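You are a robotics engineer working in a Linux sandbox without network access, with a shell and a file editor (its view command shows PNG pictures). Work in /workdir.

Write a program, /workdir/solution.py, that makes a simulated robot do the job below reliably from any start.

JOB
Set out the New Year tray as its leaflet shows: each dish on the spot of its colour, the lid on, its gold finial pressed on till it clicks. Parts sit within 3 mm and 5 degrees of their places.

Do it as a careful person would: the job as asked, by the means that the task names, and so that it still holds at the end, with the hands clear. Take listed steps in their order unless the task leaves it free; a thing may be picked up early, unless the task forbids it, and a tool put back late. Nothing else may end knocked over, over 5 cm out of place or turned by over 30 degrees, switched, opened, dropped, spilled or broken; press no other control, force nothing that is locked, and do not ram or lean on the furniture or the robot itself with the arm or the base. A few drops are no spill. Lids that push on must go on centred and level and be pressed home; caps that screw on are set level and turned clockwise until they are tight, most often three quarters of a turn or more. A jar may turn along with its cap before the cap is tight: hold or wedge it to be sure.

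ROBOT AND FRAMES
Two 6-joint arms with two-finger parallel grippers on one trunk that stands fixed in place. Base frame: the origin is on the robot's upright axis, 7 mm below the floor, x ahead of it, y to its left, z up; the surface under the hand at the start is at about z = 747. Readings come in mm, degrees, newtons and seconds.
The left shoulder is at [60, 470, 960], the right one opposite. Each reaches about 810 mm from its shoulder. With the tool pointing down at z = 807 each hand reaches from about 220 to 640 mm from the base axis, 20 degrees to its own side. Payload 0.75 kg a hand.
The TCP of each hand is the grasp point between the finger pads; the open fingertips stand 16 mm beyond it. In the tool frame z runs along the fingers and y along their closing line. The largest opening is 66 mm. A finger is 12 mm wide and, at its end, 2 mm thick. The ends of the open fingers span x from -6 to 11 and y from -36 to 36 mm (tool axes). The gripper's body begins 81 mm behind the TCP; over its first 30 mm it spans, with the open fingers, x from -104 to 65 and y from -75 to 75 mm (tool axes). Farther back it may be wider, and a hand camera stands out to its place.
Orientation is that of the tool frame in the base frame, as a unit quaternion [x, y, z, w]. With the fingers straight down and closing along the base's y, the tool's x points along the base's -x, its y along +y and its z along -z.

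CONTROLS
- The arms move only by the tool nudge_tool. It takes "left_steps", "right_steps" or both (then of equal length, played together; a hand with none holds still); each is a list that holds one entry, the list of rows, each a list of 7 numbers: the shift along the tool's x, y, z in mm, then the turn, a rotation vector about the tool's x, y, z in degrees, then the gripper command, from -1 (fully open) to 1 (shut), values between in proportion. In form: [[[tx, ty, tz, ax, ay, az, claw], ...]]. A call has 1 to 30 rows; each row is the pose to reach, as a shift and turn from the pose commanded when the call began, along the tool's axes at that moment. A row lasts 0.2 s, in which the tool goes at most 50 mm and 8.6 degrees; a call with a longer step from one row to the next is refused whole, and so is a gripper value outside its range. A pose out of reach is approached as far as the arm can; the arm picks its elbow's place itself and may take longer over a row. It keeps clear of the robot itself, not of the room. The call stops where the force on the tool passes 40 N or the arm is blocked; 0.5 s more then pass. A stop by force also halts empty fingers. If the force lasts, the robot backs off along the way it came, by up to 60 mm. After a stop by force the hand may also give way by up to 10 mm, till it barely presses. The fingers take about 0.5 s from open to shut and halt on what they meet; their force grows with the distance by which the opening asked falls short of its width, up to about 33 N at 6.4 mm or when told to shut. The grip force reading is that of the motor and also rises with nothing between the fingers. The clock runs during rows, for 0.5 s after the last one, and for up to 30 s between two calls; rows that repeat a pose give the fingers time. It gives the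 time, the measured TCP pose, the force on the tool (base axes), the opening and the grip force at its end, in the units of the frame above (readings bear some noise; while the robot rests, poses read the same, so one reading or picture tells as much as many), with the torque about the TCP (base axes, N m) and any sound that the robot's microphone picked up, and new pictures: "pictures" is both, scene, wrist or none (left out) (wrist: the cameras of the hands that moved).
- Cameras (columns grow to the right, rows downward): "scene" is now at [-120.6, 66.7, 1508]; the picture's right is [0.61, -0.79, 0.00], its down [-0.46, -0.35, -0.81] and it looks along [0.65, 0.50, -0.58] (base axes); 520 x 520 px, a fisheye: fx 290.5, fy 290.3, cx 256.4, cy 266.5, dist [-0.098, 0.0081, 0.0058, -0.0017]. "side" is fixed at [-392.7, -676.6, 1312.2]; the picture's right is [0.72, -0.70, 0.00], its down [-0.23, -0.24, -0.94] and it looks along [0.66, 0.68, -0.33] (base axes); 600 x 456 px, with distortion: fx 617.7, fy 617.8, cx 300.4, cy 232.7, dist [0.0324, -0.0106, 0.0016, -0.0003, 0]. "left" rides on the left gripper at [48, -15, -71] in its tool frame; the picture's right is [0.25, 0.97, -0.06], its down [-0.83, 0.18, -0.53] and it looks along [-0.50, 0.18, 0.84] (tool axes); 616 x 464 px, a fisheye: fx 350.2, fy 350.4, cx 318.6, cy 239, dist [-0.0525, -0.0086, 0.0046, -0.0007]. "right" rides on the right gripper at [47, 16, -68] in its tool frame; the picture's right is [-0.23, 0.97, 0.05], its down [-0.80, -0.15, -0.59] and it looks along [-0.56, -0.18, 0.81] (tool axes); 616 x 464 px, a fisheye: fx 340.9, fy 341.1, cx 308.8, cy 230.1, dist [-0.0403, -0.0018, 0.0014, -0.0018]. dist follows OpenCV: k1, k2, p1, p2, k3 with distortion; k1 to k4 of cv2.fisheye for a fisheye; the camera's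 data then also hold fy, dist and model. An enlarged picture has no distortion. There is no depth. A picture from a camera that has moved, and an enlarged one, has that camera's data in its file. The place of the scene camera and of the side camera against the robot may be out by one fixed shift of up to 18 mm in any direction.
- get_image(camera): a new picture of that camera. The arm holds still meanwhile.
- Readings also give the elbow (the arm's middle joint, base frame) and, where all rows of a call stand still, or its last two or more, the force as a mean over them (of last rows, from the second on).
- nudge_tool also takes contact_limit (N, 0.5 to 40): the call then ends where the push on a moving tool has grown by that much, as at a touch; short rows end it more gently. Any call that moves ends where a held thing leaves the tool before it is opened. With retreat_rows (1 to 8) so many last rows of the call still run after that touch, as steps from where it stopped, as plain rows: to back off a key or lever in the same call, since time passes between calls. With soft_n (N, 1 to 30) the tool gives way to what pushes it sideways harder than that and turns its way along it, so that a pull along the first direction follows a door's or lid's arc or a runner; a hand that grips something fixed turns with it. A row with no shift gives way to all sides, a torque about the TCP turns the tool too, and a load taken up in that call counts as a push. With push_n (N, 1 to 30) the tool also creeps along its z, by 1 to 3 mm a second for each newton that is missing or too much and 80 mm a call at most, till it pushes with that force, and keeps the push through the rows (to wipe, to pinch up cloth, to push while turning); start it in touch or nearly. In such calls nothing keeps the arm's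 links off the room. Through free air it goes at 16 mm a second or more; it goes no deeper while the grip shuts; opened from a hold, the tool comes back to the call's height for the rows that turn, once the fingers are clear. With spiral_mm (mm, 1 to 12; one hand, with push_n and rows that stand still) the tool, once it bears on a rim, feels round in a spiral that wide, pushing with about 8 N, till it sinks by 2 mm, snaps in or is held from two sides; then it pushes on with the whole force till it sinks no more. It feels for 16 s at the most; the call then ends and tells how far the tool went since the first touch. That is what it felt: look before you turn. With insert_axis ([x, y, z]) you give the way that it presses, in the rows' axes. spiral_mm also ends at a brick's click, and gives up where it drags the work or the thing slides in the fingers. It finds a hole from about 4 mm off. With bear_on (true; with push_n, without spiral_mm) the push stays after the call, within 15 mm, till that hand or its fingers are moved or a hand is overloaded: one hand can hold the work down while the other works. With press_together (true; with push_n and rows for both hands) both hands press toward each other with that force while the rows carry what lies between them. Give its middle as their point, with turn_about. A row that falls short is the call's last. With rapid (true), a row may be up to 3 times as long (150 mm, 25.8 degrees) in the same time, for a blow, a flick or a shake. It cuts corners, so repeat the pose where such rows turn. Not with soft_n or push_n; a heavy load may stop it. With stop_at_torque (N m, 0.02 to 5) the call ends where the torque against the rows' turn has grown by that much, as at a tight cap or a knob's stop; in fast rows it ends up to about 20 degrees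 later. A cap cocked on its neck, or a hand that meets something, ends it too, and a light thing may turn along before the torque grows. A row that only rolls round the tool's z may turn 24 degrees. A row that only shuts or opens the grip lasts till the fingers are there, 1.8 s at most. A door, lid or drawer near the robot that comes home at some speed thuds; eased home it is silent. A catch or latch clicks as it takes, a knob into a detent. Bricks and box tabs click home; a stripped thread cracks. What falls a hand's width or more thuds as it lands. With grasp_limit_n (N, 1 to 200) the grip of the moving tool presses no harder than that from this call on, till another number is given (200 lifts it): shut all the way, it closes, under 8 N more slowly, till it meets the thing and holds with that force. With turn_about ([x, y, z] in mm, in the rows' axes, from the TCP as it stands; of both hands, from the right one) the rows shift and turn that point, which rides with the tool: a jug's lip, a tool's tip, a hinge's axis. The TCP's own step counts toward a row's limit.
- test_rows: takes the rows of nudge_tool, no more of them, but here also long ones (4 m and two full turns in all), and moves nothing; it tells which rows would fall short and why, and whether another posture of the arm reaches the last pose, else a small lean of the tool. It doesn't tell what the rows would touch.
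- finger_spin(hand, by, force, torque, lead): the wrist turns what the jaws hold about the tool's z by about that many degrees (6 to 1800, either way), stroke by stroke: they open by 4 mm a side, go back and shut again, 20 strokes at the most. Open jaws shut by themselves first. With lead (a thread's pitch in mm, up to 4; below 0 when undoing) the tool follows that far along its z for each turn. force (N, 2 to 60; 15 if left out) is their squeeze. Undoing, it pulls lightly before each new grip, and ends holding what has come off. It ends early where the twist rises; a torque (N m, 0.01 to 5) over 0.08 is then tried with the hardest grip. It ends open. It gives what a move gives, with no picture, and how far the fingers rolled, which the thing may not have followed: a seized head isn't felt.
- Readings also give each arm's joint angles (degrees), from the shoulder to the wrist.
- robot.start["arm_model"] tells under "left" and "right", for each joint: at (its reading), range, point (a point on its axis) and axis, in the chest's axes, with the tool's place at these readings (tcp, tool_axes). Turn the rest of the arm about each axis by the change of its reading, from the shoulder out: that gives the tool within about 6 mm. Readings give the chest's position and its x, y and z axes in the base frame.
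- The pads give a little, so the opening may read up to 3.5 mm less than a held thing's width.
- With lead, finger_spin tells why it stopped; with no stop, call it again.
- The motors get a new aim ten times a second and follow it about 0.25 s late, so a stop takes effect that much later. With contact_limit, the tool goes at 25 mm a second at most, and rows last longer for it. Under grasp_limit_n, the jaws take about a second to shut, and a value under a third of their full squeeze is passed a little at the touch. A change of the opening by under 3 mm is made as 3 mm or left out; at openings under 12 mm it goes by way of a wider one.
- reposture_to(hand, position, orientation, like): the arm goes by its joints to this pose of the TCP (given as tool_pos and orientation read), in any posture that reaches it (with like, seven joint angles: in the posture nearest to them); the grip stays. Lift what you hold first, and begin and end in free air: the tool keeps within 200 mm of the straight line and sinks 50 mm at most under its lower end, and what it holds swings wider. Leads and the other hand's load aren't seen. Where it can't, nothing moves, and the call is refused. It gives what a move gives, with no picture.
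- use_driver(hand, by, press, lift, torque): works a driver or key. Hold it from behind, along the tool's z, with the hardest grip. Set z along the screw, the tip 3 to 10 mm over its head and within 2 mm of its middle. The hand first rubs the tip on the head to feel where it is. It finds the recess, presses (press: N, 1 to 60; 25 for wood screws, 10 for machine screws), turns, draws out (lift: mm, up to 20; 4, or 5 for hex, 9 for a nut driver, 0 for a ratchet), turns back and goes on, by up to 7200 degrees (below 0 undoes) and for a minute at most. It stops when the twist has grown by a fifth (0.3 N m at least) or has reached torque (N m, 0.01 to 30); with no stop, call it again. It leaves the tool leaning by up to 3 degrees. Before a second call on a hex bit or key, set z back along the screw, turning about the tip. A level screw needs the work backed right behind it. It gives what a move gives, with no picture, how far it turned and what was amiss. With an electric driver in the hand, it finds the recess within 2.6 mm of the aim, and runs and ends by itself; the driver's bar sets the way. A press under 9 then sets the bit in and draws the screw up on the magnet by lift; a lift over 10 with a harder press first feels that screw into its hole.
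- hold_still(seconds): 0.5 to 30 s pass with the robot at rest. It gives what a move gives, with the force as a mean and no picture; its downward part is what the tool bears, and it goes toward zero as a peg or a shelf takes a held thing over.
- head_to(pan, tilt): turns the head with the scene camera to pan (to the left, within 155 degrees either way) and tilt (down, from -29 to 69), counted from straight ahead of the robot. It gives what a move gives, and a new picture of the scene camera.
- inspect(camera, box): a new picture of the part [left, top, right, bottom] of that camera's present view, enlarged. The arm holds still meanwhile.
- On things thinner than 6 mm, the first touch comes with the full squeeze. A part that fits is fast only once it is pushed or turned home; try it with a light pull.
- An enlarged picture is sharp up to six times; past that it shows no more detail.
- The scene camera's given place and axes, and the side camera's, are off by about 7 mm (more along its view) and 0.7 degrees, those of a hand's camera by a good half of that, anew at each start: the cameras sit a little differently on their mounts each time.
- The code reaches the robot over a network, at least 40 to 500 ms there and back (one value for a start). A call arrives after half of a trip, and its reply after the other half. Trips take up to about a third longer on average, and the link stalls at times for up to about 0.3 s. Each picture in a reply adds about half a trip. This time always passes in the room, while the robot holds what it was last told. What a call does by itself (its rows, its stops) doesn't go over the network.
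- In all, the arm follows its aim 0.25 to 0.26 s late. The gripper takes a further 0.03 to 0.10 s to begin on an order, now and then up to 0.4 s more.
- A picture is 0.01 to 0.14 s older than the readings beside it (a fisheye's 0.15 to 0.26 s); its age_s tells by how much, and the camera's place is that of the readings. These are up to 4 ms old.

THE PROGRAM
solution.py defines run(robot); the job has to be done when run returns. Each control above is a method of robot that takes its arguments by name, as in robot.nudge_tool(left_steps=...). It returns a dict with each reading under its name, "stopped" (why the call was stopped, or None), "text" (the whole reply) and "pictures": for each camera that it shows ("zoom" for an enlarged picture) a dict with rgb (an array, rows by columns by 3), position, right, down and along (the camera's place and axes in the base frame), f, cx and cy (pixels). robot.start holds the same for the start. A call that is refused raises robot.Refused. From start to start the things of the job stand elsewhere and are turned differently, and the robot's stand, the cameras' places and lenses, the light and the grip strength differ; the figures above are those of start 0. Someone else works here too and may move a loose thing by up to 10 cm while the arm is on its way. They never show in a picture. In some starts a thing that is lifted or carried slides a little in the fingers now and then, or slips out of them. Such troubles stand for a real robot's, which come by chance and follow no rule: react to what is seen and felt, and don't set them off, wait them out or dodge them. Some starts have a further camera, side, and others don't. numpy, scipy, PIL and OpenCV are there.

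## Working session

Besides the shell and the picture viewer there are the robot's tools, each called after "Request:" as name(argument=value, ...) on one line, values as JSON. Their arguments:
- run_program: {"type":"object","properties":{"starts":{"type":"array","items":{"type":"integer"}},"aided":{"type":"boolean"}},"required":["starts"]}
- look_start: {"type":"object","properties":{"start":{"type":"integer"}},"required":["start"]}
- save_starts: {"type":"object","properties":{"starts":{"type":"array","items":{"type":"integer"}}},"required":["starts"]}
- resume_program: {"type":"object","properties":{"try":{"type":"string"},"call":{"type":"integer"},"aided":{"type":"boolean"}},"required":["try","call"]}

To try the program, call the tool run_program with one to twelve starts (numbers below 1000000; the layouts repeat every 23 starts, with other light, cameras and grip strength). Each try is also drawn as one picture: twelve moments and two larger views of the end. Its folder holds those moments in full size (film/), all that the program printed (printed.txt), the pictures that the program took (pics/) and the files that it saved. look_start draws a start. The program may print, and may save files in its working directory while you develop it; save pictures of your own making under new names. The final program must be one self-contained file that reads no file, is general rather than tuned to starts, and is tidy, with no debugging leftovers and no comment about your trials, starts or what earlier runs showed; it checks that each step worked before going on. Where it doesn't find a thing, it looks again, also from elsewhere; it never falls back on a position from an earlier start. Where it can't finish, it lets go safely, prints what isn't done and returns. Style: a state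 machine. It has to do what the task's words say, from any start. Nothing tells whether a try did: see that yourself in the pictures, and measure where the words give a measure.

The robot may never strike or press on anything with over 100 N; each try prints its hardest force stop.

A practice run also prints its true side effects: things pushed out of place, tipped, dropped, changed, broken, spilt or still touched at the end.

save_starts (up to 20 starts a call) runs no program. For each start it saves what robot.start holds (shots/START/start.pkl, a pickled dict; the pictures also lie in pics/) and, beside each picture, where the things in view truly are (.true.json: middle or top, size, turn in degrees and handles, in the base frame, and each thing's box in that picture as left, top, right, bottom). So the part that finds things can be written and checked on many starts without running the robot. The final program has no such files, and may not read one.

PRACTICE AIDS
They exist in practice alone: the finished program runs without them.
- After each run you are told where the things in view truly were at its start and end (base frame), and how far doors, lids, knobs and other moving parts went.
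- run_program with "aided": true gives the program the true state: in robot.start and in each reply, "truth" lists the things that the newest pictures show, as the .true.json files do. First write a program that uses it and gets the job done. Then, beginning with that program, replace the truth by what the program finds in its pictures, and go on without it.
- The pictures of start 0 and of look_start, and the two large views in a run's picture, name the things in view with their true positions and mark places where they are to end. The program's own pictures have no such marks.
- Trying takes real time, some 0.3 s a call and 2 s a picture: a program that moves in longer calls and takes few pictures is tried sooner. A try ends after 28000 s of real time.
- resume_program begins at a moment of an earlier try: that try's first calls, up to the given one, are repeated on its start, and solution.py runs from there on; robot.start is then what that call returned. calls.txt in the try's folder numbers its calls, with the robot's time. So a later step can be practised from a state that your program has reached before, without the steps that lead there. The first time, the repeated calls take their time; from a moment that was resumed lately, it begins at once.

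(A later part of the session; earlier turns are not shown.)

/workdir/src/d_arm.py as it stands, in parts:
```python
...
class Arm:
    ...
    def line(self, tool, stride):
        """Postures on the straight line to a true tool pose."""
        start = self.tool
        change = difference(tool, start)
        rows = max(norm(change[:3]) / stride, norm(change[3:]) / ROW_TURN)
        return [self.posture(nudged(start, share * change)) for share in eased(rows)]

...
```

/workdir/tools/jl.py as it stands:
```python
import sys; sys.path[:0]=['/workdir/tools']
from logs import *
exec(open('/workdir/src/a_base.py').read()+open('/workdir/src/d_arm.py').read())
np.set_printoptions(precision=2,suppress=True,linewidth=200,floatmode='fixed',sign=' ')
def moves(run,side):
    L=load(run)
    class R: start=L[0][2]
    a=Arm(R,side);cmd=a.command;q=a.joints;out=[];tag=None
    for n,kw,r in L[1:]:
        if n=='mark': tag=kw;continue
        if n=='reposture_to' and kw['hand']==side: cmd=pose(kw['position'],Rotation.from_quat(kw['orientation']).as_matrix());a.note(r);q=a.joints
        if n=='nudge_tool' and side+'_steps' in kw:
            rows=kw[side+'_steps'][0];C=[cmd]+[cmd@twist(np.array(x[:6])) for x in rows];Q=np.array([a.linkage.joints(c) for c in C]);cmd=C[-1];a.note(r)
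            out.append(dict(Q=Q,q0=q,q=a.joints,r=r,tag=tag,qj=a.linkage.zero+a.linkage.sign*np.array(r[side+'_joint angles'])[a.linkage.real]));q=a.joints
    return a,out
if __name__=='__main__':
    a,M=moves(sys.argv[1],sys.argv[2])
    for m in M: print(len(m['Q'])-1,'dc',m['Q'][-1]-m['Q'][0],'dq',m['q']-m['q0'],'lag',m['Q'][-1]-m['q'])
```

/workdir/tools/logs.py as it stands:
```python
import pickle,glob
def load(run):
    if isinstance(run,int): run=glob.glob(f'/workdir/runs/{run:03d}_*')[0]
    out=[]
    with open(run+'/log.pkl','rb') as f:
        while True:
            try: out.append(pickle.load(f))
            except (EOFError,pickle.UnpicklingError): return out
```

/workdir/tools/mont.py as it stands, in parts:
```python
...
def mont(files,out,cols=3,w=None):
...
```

```bash
cd /workdir; python3 -c "import matplotlib; print(matplotlib.__version__)"; cat > tools/plot.py <<'E'
import numpy as np,cv2
def plot(series,w=800,h=260,title=''):
    im=np.full((h,w,3),255,np.uint8);lo=min(np.min(s) for s in series);hi=max(np.max(s) for s in series)+1e-9
    st=10**np.floor(np.log10((hi-lo)/2));st*=2 if (hi-lo)/st>12 else 1
    Y=lambda v:int(h-10-(v-lo)/(hi-lo)*(h-20))
    for g in np.arange(np.ceil(lo/st)*st,hi,st): cv2.line(im,(30,Y(g)),(w,Y(g)),(225,225,225));cv2.putText(im,f'{g:.1f}',(0,Y(g)+4),0,.35,(0,0,0))
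    for s,c in zip(series,[(200,0,0),(0,0,220),(0,150,0),(0,150,200),(200,0,200),(90,90,90)]):
        P=np.array([[35+i*(w-40)/max(len(s)-1,1),Y(v)] for i,v in enumerate(s)],np.int32);cv2.polylines(im,[P],False,c,1,cv2.LINE_AA)
        for p in P: cv2.circle(im,tuple(map(int,p)),1,c,-1)
    cv2.putText(im,title,(40,12),0,.45,(0,0,0));return im
E
cat > /tmp/p.py <<'E'
import sys; sys.path[:0]=['/workdir/tools']
from jl import *; from plot import plot; from mont import mont
a,M=moves(8,'left');M=M[2:];C=np.array([m['Q'][-1] for m in M]);Q=np.array([(m['q']+m['qj'])/2 for m in M]);ims=[]
for j in (0,1,2,4): ims+=[plot([C[:58,j]-C[0,j],Q[:58,j]-C[0,j]],700,230,f'J{j+1} cmd, read'),plot([(C-Q)[58:,j]],700,230,'lag')]
mont(ims,'/tmp/m1.png',2)
E
python3 /tmp/p.py
```

```text
Traceback (most recent call last):
  File "<string>", line 1, in <module>
    import matplotlib; print(matplotlib.__version__)
    ^^^^^^^^^^^^^^^^^
ModuleNotFoundError: No module named 'matplotlib'
Traceback (most recent call last):
  File "/tmp/p.py", line 3, in <module>
    a,M=moves(8,'left');M=M[2:];C=np.array([m['Q'][-1] for m in M]);Q=np.array([(m['q']+m['qj'])/2 for m in M]);ims=[]
        ~~~~~^^^^^^^^^^
  File "/workdir/tools/jl.py", line 13, in moves
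    rows=kw[side+'_steps'][0];C=[cmd]+[cmd@twist(np.array(x[:6])) for x in rows];Q=np.array([a.linkage.joints(c) for c in C]);cmd=C[-1];a.note(r)
                                                                                                                                        ~~~~~~^^^
  File "<string>", line 253, in note
TypeError: string indices must be integers, not 'str'
```

View /tmp/m1.png

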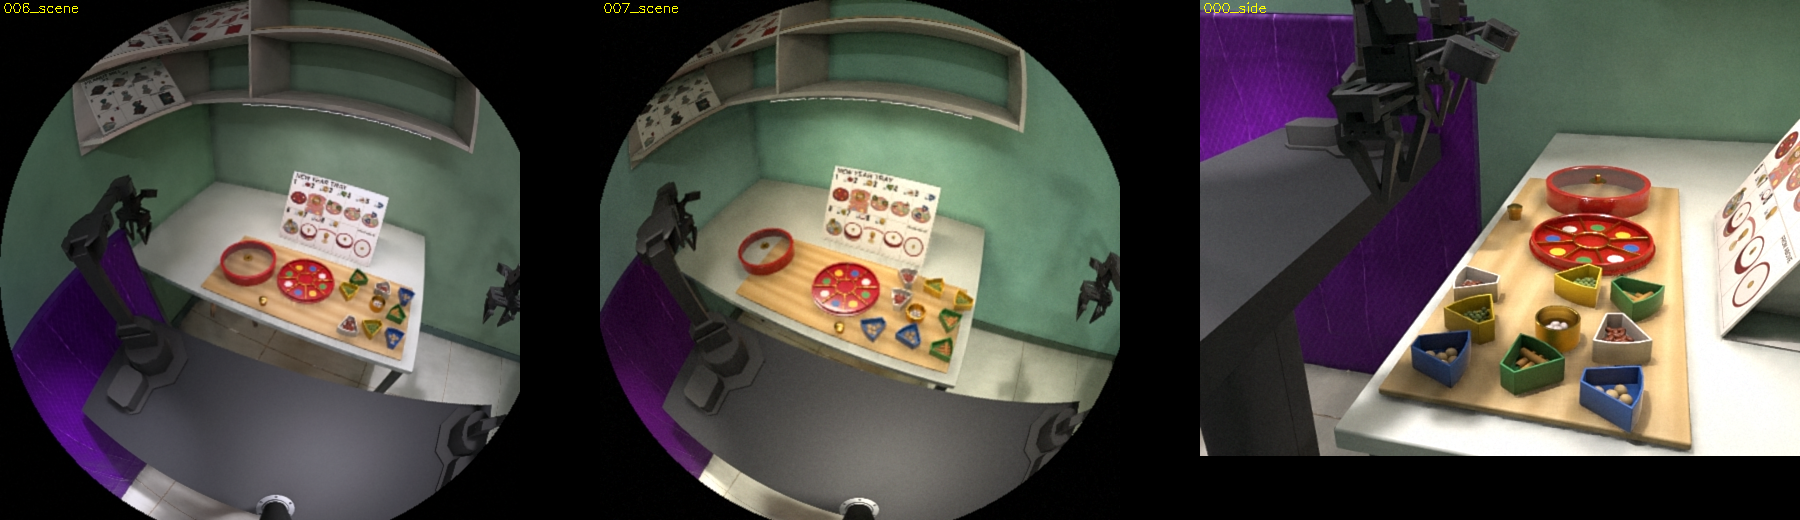

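```bash
cd /workdir && ls -la . src tools exp runs && cat src/a_base.py src/d_arm.py src/z_rec.py
```

```text
.:
total 60
drwxr-xr-x  9 agent agent  4096 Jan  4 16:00 .
drwxr-xr-x 22 root  root   4096 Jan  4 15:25 ..
drwxr-xr-x  2 agent agent  4096 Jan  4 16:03 exp
drwxr-xr-x  2 agent agent  4096 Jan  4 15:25 pics
drwxr-xr-x 12 agent agent  4096 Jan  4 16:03 runs
drwxr-xr-x 30 agent agent  4096 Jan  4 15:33 shots
-rw-r--r--  1 agent agent 16897 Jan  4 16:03 solution.py
drwxr-xr-x  2 agent agent  4096 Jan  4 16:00 src
drwxr-xr-x  3 agent agent  4096 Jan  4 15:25 start0
drwxr-xr-x  2 agent agent  4096 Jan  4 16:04 tools

exp:
total 36
drwxr-xr-x 2 agent agent 4096 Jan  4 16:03 .
drwxr-xr-x 9 agent agent 4096 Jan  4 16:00 ..
-rw-r--r-- 1 agent agent 1932 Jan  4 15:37 base.py
-rw-r--r-- 1 agent agent 6595 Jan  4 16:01 collect.py
-rw-r--r-- 1 agent agent 3500 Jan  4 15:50 dish.py
-rw-r--r-- 1 agent agent 3127 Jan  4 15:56 fing.py
-rw-r--r-- 1 agent agent  741 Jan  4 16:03 stair.py
-rw-r--r-- 1 agent agent 2797 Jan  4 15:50 tray.py

runs:
total 48
drwxr-xr-x 12 agent agent 4096 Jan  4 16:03 .
drwxr-xr-x  9 agent agent 4096 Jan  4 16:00 ..
drwxr-xr-x  4 agent agent 4096 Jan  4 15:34 003_start0
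drwxr-xr-x  4 agent agent 4096 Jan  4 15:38 004_start0
drwxr-xr-x  4 agent agent 4096 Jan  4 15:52 005_start0
drwxr-xr-x  4 agent agent 4096 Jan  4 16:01 006_start12
drwxr-xr-x  4 agent agent 4096 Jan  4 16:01 006_start16
drwxr-xr-x  4 agent agent 4096 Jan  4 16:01 006_start19
drwxr-xr-x  4 agent agent 4096 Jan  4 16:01 006_start2
drwxr-xr-x  4 agent agent 4096 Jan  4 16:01 006_start6
drwxr-xr-x  4 agent agent 4096 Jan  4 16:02 007_start19
drwxr-xr-x  4 agent agent 4096 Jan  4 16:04 008_start19

src:
total 28
drwxr-xr-x 2 agent agent  4096 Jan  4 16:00 .
drwxr-xr-x 9 agent agent  4096 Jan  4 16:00 ..
-rw-r--r-- 1 agent agent  2725 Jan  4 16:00 a_base.py
-rw-r--r-- 1 agent agent 12239 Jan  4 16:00 d_arm.py
-rw-r--r-- 1 agent agent  1192 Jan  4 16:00 z_rec.py

tools:
total 40
drwxr-xr-x 2 agent agent 4096 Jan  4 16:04 .
drwxr-xr-x 9 agent agent 4096 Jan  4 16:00 ..
-rw-r--r-- 1 agent agent 4603 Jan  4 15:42 geo.py
-rw-r--r-- 1 agent agent 1115 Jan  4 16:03 jl.py
-rw-r--r-- 1 agent agent 1242 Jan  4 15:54 kin.py
-rw-r--r-- 1 agent agent  290 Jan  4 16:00 logs.py
-rw-r--r-- 1 agent agent  791 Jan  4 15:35 mont.py
-rw-r--r-- 1 agent agent  784 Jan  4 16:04 plot.py
-rw-r--r-- 1 agent agent  270 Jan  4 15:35 truth.py
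"""Set out the New Year tray: the cup, the eight dishes, the lid and its finial.

The head camera surveys the board between steps; the hand cameras guide each grip and each
placing by fitting the outlines of the parts. Lengths are in mm, angles in degrees, and a
pose is a 4 x 4 matrix.
"""
from collections import namedtuple
from dataclasses import dataclass
from itertools import permutations, product

import cv2
import numpy as np
from numpy.linalg import inv, norm
from scipy import ndimage
from scipy.optimize import least_squares
from scipy.spatial import ConvexHull
from scipy.spatial.transform import Rotation


class Setback(Exception):
    """A step did not work out; the job looks again and goes on from what it sees."""


class Impasse(Exception):
    """The job cannot be finished."""


# ---------------------------------------------------------------- geometry

UP = np.array([0.0, 0.0, 1.0])


def turn(vector):
    """Rotation matrix of a rotation vector."""
    return cv2.Rodrigues(np.radians(np.asarray(vector, float)))[0]


def turn_vector(matrix):
    return Rotation.from_matrix(matrix[:3, :3]).as_rotvec(degrees=True)


def pose(position=(0, 0, 0), rotation=None):
    result = np.eye(4)
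    result[:3, 3] = position
    if rotation is not None:
        result[:3, :3] = rotation
    return result


def upright(position, yaw=0.0):
    return pose(position, turn(yaw * UP))


def raised(frame, height):
    return pose(height * UP) @ frame


def twist(six):
    return pose(six[:3], turn(six[3:]))


def nudged(frame, six):
    """The frame shifted, and turned about its own origin, along the outer axes."""
    return pose(frame[:3, 3] + six[:3], turn(six[3:]) @ frame[:3, :3])


def difference(frame, origin):
    """The six numbers by which origin has to be nudged to become frame."""
    return np.r_[frame[:3, 3] - origin[:3, 3], turn_vector(frame[:3, :3] @ origin[:3, :3].T)]


def moved(frame, points):
    return np.asarray(points, float) @ frame[:3, :3].T + frame[:3, 3]


def yaw_of(frame):
    return np.degrees(np.arctan2(frame[1, 0] - frame[0, 1], frame[0, 0] + frame[1, 1]))


def tilt_of(frame):
    return np.degrees(np.arccos(np.clip(frame[2, 2], -1, 1)))


def wrapped(angle):
    return (angle + 180) % 360 - 180


def unit(vectors):
    return vectors / (norm(vectors, axis=-1, keepdims=True) + 1e-12)


def bearing(angle):
    """Level unit vectors for angles about the vertical."""
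    angle = np.radians(angle)
    return np.stack([np.cos(angle), np.sin(angle), np.zeros_like(angle)], -1)


def spread(level, height, tilt, yaw):
    """Covariance of a pose from its standard deviations."""
    return np.diag(np.maximum([level, level, height, tilt, tilt, yaw], 1e-3) ** 2.0)


# ---------------------------------------------------------------- arms

FULL_OPENING = 66.0
ROW_TURN = 7.0


class Linkage:
    """Kinematics of an arm. Joints: azimuth, shoulder, elbow bend, roll, wrist bend, spin."""

    AXES = (2, 1, 1, 2, 1, 2)

    def __init__(self, model, chest):
        real = [k for k, (low, high) in enumerate(model["range"]) if high > low]
        points = moved(chest, np.array(model["point"])[real])
        axes = np.array(model["axis"])[real] @ chest[:3, :3].T
        rotation = Rotation.from_matrix(np.transpose(model["tool_axes"])).as_matrix()
        tool = chest @ pose(model["tcp"], rotation)
        self.shoulder = points[1]
        self.upper = norm(points[2] - points[1])
        self.fore = norm(points[4] - points[2])
        self.hand = norm(tool[:3, 3] - points[4])
        self.first = self.joints(tool)
        self.real = real
        self.sign = np.sign((self.jacobian(self.first)[3:].T * axes).sum(1))
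        self.zero = self.first - self.sign * np.array(model["at"])[real]
        ends = self.zero[:, None] + self.sign[:, None] * np.array(model["range"])[real]
        self.low, self.high = ends.min(1), ends.max(1)
        self.low[[2, 4]] = 8.0, 12.0

    def frames(self, joints):
        frame, result = pose(self.shoulder), []
        for axis, angle, link in zip(self.AXES, joints, (0, self.upper, self.fore, 0, 0, self.hand)):
            result.append(frame)
            rotation = turn(np.eye(3)[axis] * angle)
            frame = frame @ pose(link * rotation[:, 2], rotation)
        return result + [frame]

    def tool(self, joints):
        return self.frames(joints)[-1]

    def jacobian(self, joints):
        """Shift and turn of the tool for one degree of each joint."""
        *frames, tool = self.frames(joints)
        axes = np.array([frame[:3, axis] for frame, axis in zip(frames, self.AXES)])
        levers = tool[:3, 3] - np.array([frame[:3, 3] for frame in frames])
        return np.r_[np.radians(np.cross(axes, levers)).T, axes.T]

    def joints(self, tool):
        """Elbow-up posture for a tool pose; the arm is stretched where it is too far."""
        x, y, z = tool[:3, 3] - self.hand * tool[:3, 2] - self.shoulder
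        cosine = (x * x + y * y + z * z - self.upper ** 2 - self.fore ** 2) / (2 * self.upper * self.fore)
        elbow = np.arccos(np.clip(cosine, -1, 1))
        shoulder = np.arctan2(np.hypot(x, y), z) - np.arctan2(
            self.fore * np.sin(elbow), self.upper + self.fore * np.cos(elbow))
        arm = np.degrees([np.arctan2(y, x), shoulder, elbow])
        w = (turn([0, 0, arm[0]]) @ turn([0, arm[1] + arm[2], 0])).T @ tool[:3, :3]
        wrist = np.arctan2(w[1, 2], w[0, 2]), np.arccos(np.clip(w[2, 2], -1, 1)), np.arctan2(w[2, 1], -w[2, 0])
        return np.r_[arm, np.degrees(wrist)]

    def margin(self, joints):
        """Degrees left to the nearest joint limit."""
        return min(np.min(joints - self.low), np.min(self.high - joints))

    def loads(self, joints):
        """Rough gravity torque on each joint, with 1 for the shoulder of a stretched arm."""
        *frames, tool = self.frames(joints)
        shoulder, elbow, wrist = (frames[k][:3, 3] for k in (1, 2, 4))
        weights = ((1, 0.35, (shoulder + elbow) / 2), (2, 0.35, (elbow + wrist) / 2),
                   (5, 0.3, 0.6 * wrist + 0.4 * tool[:3, 3]))
        torques = np.zeros(6)
        for last, weight, place in weights:
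            for k in range(1, last + 1):
                lever, axis = place - frames[k][:3, 3], frames[k][:3, self.AXES[k]]
                torques[k] += weight * (lever[0] * axis[1] - lever[1] * axis[0])
        return torques / 400


class Deviation:
    """Learns how far the tool truly lies from its reading, as a Gaussian process over postures."""

    WANDER = spread(1.0, 1.0, 0.35, 0.35)
    PLAY = spread(0.5, 0.4, 0.15, 0.2)
    REACH = np.array([25, 25, 40, 25, 30, 90.0])

    def __init__(self, linkage):
        self.linkage = linkage
        self.sightings = []
        self.recent = np.zeros(6)

    def causes(self, joints):
        """Effect on the tool of joint offsets, sag and a misplaced base, one column for each."""
        jacobian = self.linkage.jacobian(joints)
        lever = self.linkage.tool(joints)[:3, 3] - self.linkage.shoulder
        base_turn = np.r_[np.radians(np.cross(np.eye(3), lever)).T, np.eye(3)]
        return np.c_[jacobian * [1.0, 1.0, 1.5, 2.5, 2.5, 2.5],
                     jacobian * self.linkage.loads(joints) * [0, 1.0, 2.0, 10, 10, 0],
                     np.eye(6)[:, :3] * 6.0, base_turn * 0.4]

    def kernel(self, these, those):
        gaps = (np.array([s[0] for s in these])[:, None] - np.array([s[0] for s in those])) / self.REACH
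        near = np.exp(-0.5 * (gaps ** 2).sum(2))
        return np.vstack([s[1] for s in these]) @ np.vstack([s[1] for s in those]).T + np.kron(near, self.WANDER)

    def covariance(self, sightings):
        result = self.kernel(sightings, sightings)
        for k, sighting in enumerate(sightings):
            result[6 * k:6 * k + 6, 6 * k:6 * k + 6] += self.PLAY + sighting[3]
        return result

    def learn(self, joints, error, doubt):
        self.sightings = self.sightings[-79:] + [(joints, self.causes(joints), error, doubt)]
        self.precision = inv(self.covariance(self.sightings))
        self.weights = self.precision @ np.concatenate([s[2] for s in self.sightings])
        self.recent = np.zeros(6)
        self.recent = error - self.at(joints)

    def at(self, joints):
        if not self.sightings:
            return np.zeros(6)
        fading = np.exp(-0.5 * norm((joints - self.sightings[-1][0]) / self.REACH) ** 2)
        return self.kernel([(joints, self.causes(joints))], self.sightings) @ self.weights + fading * self.recent

    def doubt(self, joints):
        unseen = spread(5, 5, 3, 3)
        if not self.sightings:
            return unseen
        here = [(joints, self.causes(joints))]
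        link = self.kernel(here, self.sightings)
        return inv(inv(self.kernel(here, here) - link @ self.precision @ link.T + self.PLAY) + inv(unseen))


class Arm:
    """One arm: keeps track of its commanded pose and makes up for the friction of its joints."""

    def __init__(self, robot, side):
        start = robot.start
        self.robot, self.side = robot, side
        chest = pose(start["chest position"], np.transpose(start["chest axes"]))
        self.linkage = Linkage(start["arm_model"][side], chest)
        self.deviation = Deviation(self.linkage)
        self.note(start)
        self.command = self.reading
        self.command_known = False
        self.opening = FULL_OPENING
        self.lags = np.zeros((2, 6))
        self.lag_counts = np.zeros((2, 6))

    def note(self, reply):
        """Take in the readings of a reply, blending the rounded pose and joint angles."""
        linkage = self.linkage
        rotation = Rotation.from_quat(reply[self.side + "_orientation"]).as_matrix()
        read = pose(reply[self.side + "_tool_pos"], rotation)
        self.reading, self.joints = read, linkage.joints(read)
        self.gap = reply[self.side + "_finger_gap"]
        self.force = np.array(reply.get(self.side + "_mean force", reply[self.side + "_force"]))
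        self.reply = reply

    @property
    def tool(self):
        """Where the tool truly is, as far as that is known."""
        return nudged(self.reading, self.deviation.at(self.joints))

    def posture(self, tool):
        """The joint readings at which the tool truly has this pose."""
        joints = self.linkage.joints(tool)
        for _ in range(3):
            joints = self.linkage.joints(nudged(tool, -self.deviation.at(joints)))
        return joints

    def play(self, commands, **options):
        """Send commanded poses as rows. Tells whether they all ran."""
        claw = 1 - 2 * self.opening / FULL_OPENING
        while commands:
            rows = []
            for command in commands[:30]:
                step = inv(self.command) @ command
                rows.append([*map(float, step[:3, 3]), *map(float, turn_vector(step)), float(claw)])
                if norm(rows[-1][3:6]) > 165:
                    break
            self.note(self.robot.nudge_tool(**{self.side + "_steps": [rows]}, **options))
            self.command, commands = commands[len(rows) - 1], commands[len(rows):]
            if self.reply["stopped"] or "out of reach" in self.reply["text"]:
                self.lose_command()
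                return False
        return True

    def lose_command(self):
        self.command = self.linkage.tool(self.joints + self.lags.mean(0) * self.lag_scale(self.joints))
        self.command_known = False

    def regain_command(self):
        """Give the arm, in free air, a commanded pose that is known again."""
        if self.command_known:
            return
        target = self.linkage.tool(np.clip(self.joints, self.linkage.low + 2, self.linkage.high - 2))
        self.note(self.robot.reposture_to(
            hand=self.side, position=target[:3, 3].tolist(),
            orientation=Rotation.from_matrix(target[:3, :3]).as_quat().tolist(),
            like=list(self.reply[self.side + "_joint angles"])))
        self.command, self.command_known = target, not self.reply["stopped"]

    def lag_scale(self, joints):
        scale = np.ones(6)
        scale[1] = 0.25 + self.linkage.loads(joints)[1]
        return scale

    def follow(self, path, free=True, least=0.05, **options):
        """Move through postures, one for each row, leading each joint by what it will trail."""
        linkage = self.linkage
        lag = (linkage.joints(self.command) - self.joints) / self.lag_scale(self.joints)
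        anchor, run, commands = self.joints.copy(), np.zeros(6), []
        for joints in path:
            step = joints - anchor
            moving = abs(step) > least
            run = np.where(moving, np.where(step * run > 0, run + step, step), run)
            anchor = np.where(moving, joints, anchor)
            lag = np.where(moving, np.where(step > 0, self.lags[1], self.lags[0]), lag)
            aim = np.clip(joints + lag * self.lag_scale(joints), linkage.low + 0.5, linkage.high - 0.5)
            last = commands[-1] if commands else self.command
            change = difference(linkage.tool(aim), last)
            parts = int(max(norm(change[:3]) / 48, norm(change[3:]) / 8.3)) + 1
            commands += [nudged(last, change * (k + 1) / parts) for k in range(parts)]
        if not self.play(commands + commands[-1:], **options):
            return False
        if free and self.command_known:
            seen = (linkage.joints(self.command) - self.joints) / self.lag_scale(self.joints)
            for k in np.flatnonzero(abs(run) > 0.6):
                way = int(run[k] > 0)
                self.lag_counts[way, k] += 1
                self.lags[way, k] += (seen[k] - self.lags[way, k]) / min(self.lag_counts[way, k], 4)
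        return True

    def swing(self, joints, stride=40.0):
        """Postures on the straight way through joint space."""
        shares = np.linspace(0, 1, 9)[:, None]
        tools = [self.linkage.tool(q) for q in self.joints + shares * (joints - self.joints)]
        steps = np.array([difference(b, a) for a, b in zip(tools, tools[1:])])
        rows = 8 * max(norm(steps[:, :3], axis=1).max() / stride, norm(steps[:, 3:], axis=1).max() / ROW_TURN)
        return [self.joints + share * (joints - self.joints) for share in eased(rows)]

    def line(self, tool, stride):
        """Postures on the straight line to a true tool pose."""
        start = self.tool
        change = difference(tool, start)
        rows = max(norm(change[:3]) / stride, norm(change[3:]) / ROW_TURN)
        return [self.posture(nudged(start, share * change)) for share in eased(rows)]

    def set_opening(self, opening, **options):
        self.opening = opening
        self.play([self.command] * 3, **options)


def eased(rows):
    """Shares of a way for so many rows at full speed, with a gentle start and end."""
    if rows <= 1:
        return np.ones(1)
    speeds = np.r_[0.35, 0.7, np.ones(max(int(np.ceil(rows - 2.1)), 0)), 0.7, 0.35]
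    return np.cumsum(speeds) / speeds.sum()




# ======== dev recorder
import pickle as _pk, os as _os
np.set_printoptions(precision=2, suppress=True, linewidth=200)
class _Rec:
    def __init__(s, robot):
        s._r = robot; s.start = robot.start; s.Refused = robot.Refused; s.n = 0; s.truth = robot.start.get('truth')
        s._f = open('log.pkl', 'wb'); s._put(('start', {}, robot.start))
    def _put(s, item): _pk.dump(item, s._f); s._f.flush()
    def mark(s, tag, **kw): s._put(('mark', dict(tag=tag, **kw), None))
    def __getattr__(s, name):
        fn = getattr(s._r, name)
        def call(**kw):
            s.n += 1
            try: r = fn(**kw)
            except s.Refused as e:
                s._put((name, kw, str(e))); print('REFUSED', name, e); raise
            s._put((name, kw, r))
            if r.get('truth'): s.truth = r['truth']
            for line in r['text'].split('\n'):
                if name not in ('inspect', 'get_image') and not line.startswith(('time_s', 'left_', 'right_', 'chest', 'head pan', 'left joints', 'right joints')): print('   [%d %s] %s' % (s.n, name, line[:260]))
            return r
        return call
_run = run
def run(robot):
    global REC
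    REC = _Rec(robot); _run(REC)
```

```bash
cd /workdir && cat tools/jl.py tools/logs.py tools/plot.py tools/truth.py /tmp/p.py exp/stair.py
```

```text
import sys; sys.path[:0]=['/workdir/tools']
from logs import *
exec(open('/workdir/src/a_base.py').read()+open('/workdir/src/d_arm.py').read())
np.set_printoptions(precision=2,suppress=True,linewidth=200,floatmode='fixed',sign=' ')
def moves(run,side):
    L=load(run)
    class R: start=L[0][2]
    a=Arm(R,side);cmd=a.command;q=a.joints;out=[];tag=None
    for n,kw,r in L[1:]:
        if n=='mark': tag=kw;continue
        if n=='reposture_to' and kw['hand']==side: cmd=pose(kw['position'],Rotation.from_quat(kw['orientation']).as_matrix());a.note(r);q=a.joints
        if n=='nudge_tool' and side+'_steps' in kw:
            rows=kw[side+'_steps'][0];C=[cmd]+[cmd@twist(np.array(x[:6])) for x in rows];Q=np.array([a.linkage.joints(c) for c in C]);cmd=C[-1];a.note(r)
            out.append(dict(Q=Q,q0=q,q=a.joints,r=r,tag=tag,qj=a.linkage.zero+a.linkage.sign*np.array(r[side+'_joint angles'])[a.linkage.real]));q=a.joints
    return a,out
if __name__=='__main__':
    a,M=moves(sys.argv[1],sys.argv[2])
    for m in M: print(len(m['Q'])-1,'dc',m['Q'][-1]-m['Q'][0],'dq',m['q']-m['q0'],'lag',m['Q'][-1]-m['q'])
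import pickle,glob
def load(run):
    if isinstance(run,int): run=glob.glob(f'/workdir/runs/{run:03d}_*')[0]
    out=[]
    with open(run+'/log.pkl','rb') as f:
        while True:
            try: out.append(pickle.load(f))
            except (EOFError,pickle.UnpicklingError): return out
import numpy as np,cv2
def plot(series,w=800,h=260,title=''):
    im=np.full((h,w,3),255,np.uint8);lo=min(np.min(s) for s in series);hi=max(np.max(s) for s in series)+1e-9
    st=10**np.floor(np.log10((hi-lo)/2));st*=2 if (hi-lo)/st>12 else 1
    Y=lambda v:int(h-10-(v-lo)/(hi-lo)*(h-20))
    for g in np.arange(np.ceil(lo/st)*st,hi,st): cv2.line(im,(30,Y(g)),(w,Y(g)),(225,225,225));cv2.putText(im,f'{g:.1f}',(0,Y(g)+4),0,.35,(0,0,0))
    for s,c in zip(series,[(200,0,0),(0,0,220),(0,150,0),(0,150,200),(200,0,200),(90,90,90)]):
        P=np.array([[35+i*(w-40)/max(len(s)-1,1),Y(v)] for i,v in enumerate(s)],np.int32);cv2.polylines(im,[P],False,c,1,cv2.LINE_AA)
        for p in P: cv2.circle(im,tuple(map(int,p)),1,c,-1)
    cv2.putText(im,title,(40,12),0,.45,(0,0,0));return im
import pickle, json, numpy as np, glob
def things(s):
    s=s%23
    T={}
    for f in glob.glob(f'/workdir/shots/{s}/pics/*.true.json'):
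        for t in json.load(open(f))['things']:
            T[(t['name'],tuple(t['centre']))]=t
    return [T[k] for k in sorted(T)]
import sys; sys.path[:0]=['/workdir/tools']
from jl import *; from plot import plot; from mont import mont
a,M=moves(8,'left');M=M[2:];C=np.array([m['Q'][-1] for m in M]);Q=np.array([(m['q']+m['qj'])/2 for m in M]);ims=[]
for j in (0,1,2,4): ims+=[plot([C[:58,j]-C[0,j],Q[:58,j]-C[0,j]],700,230,f'J{j+1} cmd, read'),plot([(C-Q)[58:,j]],700,230,'lag')]
mont(ims,'/tmp/m1.png',2)
DOWN=np.diag([-1.,1,-1])
def run(robot):
    L,R=Arm(robot,'left'),Arm(robot,'right')
    for a in(L,R):
        a.regain_command(); a.park=np.array([0,0,70,0,110.,0]); a.follow(a.swing(a.park))
    a=L;a.follow(a.swing(a.posture(pose([510,250,900],DOWN))));q=a.linkage.joints(a.command);u=np.array([1,1,1,1,-1,1.])
    def go(d,n=1):
        nonlocal q
        a.play([a.linkage.tool(q+d*(k+1)/n) for k in range(n)]);q=q+d
    go(u*1,3)
    for k in range(3): go(0*u)
    for k in range(24): go(u*.04)
    for k in range(30): go(-u*np.array([.04,.1,.06,.04,.04,.04]))
    for d in(-.3,-.3,-.3,-1,-1,-3,3,1,1,.3,.3,.3):
        go(u*d)
        for k in range(2): go(0*u)
    for k in range(8):
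        go(-u*3,2);go(u*3.02,6 if k<4 else 20)
```

```bash
cd /workdir && sed -i "s/        if n=='mark': tag=kw;continue/        if n=='mark': tag=kw;continue\n        if isinstance(r,str): continue/" tools/jl.py && python3 /tmp/p.py && python3 tools/jl.py runs/008_start19 left | tail -n 22
```

```text
1 dc [-0.04 -0.10 -0.06 -0.04  0.04 -0.04] dq [ 0.04 -0.13  0.13 -0.22 -0.09  0.10] lag [-0.25 -2.24 -0.62  0.08  0.01 -0.20]
1 dc [-0.04 -0.10 -0.06 -0.04  0.04 -0.04] dq [ 0.01 -0.37 -0.12 -0.02 -0.02  0.02] lag [-0.30 -1.97 -0.56  0.06  0.07 -0.26]
1 dc [-0.04 -0.10 -0.06 -0.04  0.04 -0.04] dq [ 0.00  0.00  0.00  0.00  0.00  0.00] lag [-0.34 -2.07 -0.62  0.02  0.11 -0.30]
1 dc [-0.04 -0.10 -0.06 -0.04  0.04 -0.04] dq [-0.04  0.01 -0.23  0.05  0.11 -0.05] lag [-0.33 -2.18 -0.45 -0.07  0.04 -0.28]
1 dc [-0.04 -0.10 -0.06 -0.04  0.04 -0.04] dq [-0.03  0.03 -0.04 -0.05  0.12 -0.01] lag [-0.34 -2.30 -0.47 -0.06 -0.04 -0.31]
1 dc [-0.04 -0.10 -0.06 -0.04  0.04 -0.04] dq [-0.01 -0.06 -0.25  0.05  0.21 -0.02] lag [-0.37 -2.34 -0.27 -0.15 -0.21 -0.33]
1 dc [-0.04 -0.10 -0.06 -0.04  0.04 -0.04] dq [-0.07  0.04 -0.19 -0.05  0.25 -0.05] lag [-0.34 -2.48 -0.14 -0.14 -0.42 -0.32]
1 dc [-0.30 -0.30 -0.30 -0.30  0.30 -0.30] dq [-0.33 -0.61  0.09 -0.13 -0.30 -0.18] lag [-0.31 -2.18 -0.54 -0.30  0.18 -0.44]
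1 dc [ 0.00  0.00  0.00  0.00  0.00  0.00] dq [ 0.00  0.00  0.00  0.00  0.00  0.00] lag [-0.31 -2.18 -0.54 -0.30  0.18 -0.44]
1 dc [ 0.00  0.00  0.00  0.00 -0.00 -0.00] dq [ 0.00  0.00  0.00  0.00  0.00  0.00] lag [-0.31 -2.18 -0.54 -0.30  0.18 -0.44]
1 dc [-0.30 -0.30 -0.30 -0.30  0.30 -0.30] dq [-0.35 -0.21 -0.26 -0.33  0.32 -0.71] lag [-0.27 -2.27 -0.58 -0.27  0.15 -0.03]
1 dc [ 0.00  0.00  0.00  0.00  0.00  0.00] dq [-0.03 -0.07 -0.04  0.05  0.01 -0.04] lag [-0.24 -2.20 -0.54 -0.33  0.15  0.01]
1 dc [ 0.00  0.00  0.00  0.00 -0.00 -0.00] dq [ 0.00  0.00  0.00  0.00  0.00  0.00] lag [-0.24 -2.20 -0.54 -0.33  0.15  0.01]
1 dc [-0.30 -0.30 -0.30 -0.30  0.30 -0.30] dq [-0.23 -0.30 -0.26 -0.38  0.25 -0.01] lag [-0.30 -2.20 -0.58 -0.25  0.19 -0.27]
1 dc [-0.00 -0.00  0.00  0.00  0.00 -0.00] dq [ 0.00  0.00  0.00  0.00  0.00  0.00] lag [-0.30 -2.20 -0.58 -0.25  0.19 -0.27]
1 dc [-0.00 -0.00  0.00  0.00 -0.00  0.00] dq [ 0.00  0.00  0.00  0.00  0.00  0.00] lag [-0.30 -2.20 -0.58 -0.25  0.19 -0.27]
1 dc [-1.00 -1.00 -1.00 -1.00  1.00 -1.00] dq [-0.85 -0.92 -1.33 -1.21  1.52 -1.02] lag [-0.45 -2.29 -0.25 -0.04 -0.33 -0.26]
1 dc [-0.00  0.00  0.00  0.00  0.00 -0.00] dq [-0.01 -0.01 -0.06  0.00  0.07 -0.01] lag [-0.44 -2.28 -0.19 -0.04 -0.40 -0.25]
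1 dc [ 0.00  0.00  0.00  0.00  0.00  0.00] dq [ 0.00  0.00  0.00  0.00  0.00  0.00] lag [-0.44 -2.28 -0.19 -0.04 -0.40 -0.25]
1 dc [-1.00 -1.00 -1.00 -1.00  1.00 -1.00] dq [-0.96 -1.16 -0.62 -1.01  0.47 -0.53] lag [-0.48 -2.12 -0.57 -0.02  0.13 -0.71]
1 dc [ 0.00  0.00 -0.00 -0.00  0.00  0.00] dq [ 0.01  0.06 -0.12 -0.05  0.16 -0.10] lag [-0.49 -2.18 -0.44  0.03 -0.03 -0.61]
1 dc [ 0.00  0.00 -0.00 -0.00  0.00  0.00] dq [ 0.00  0.00  0.00  0.00  0.00  0.00] lag [-0.49 -2.18 -0.44  0.03 -0.03 -0.61]
```

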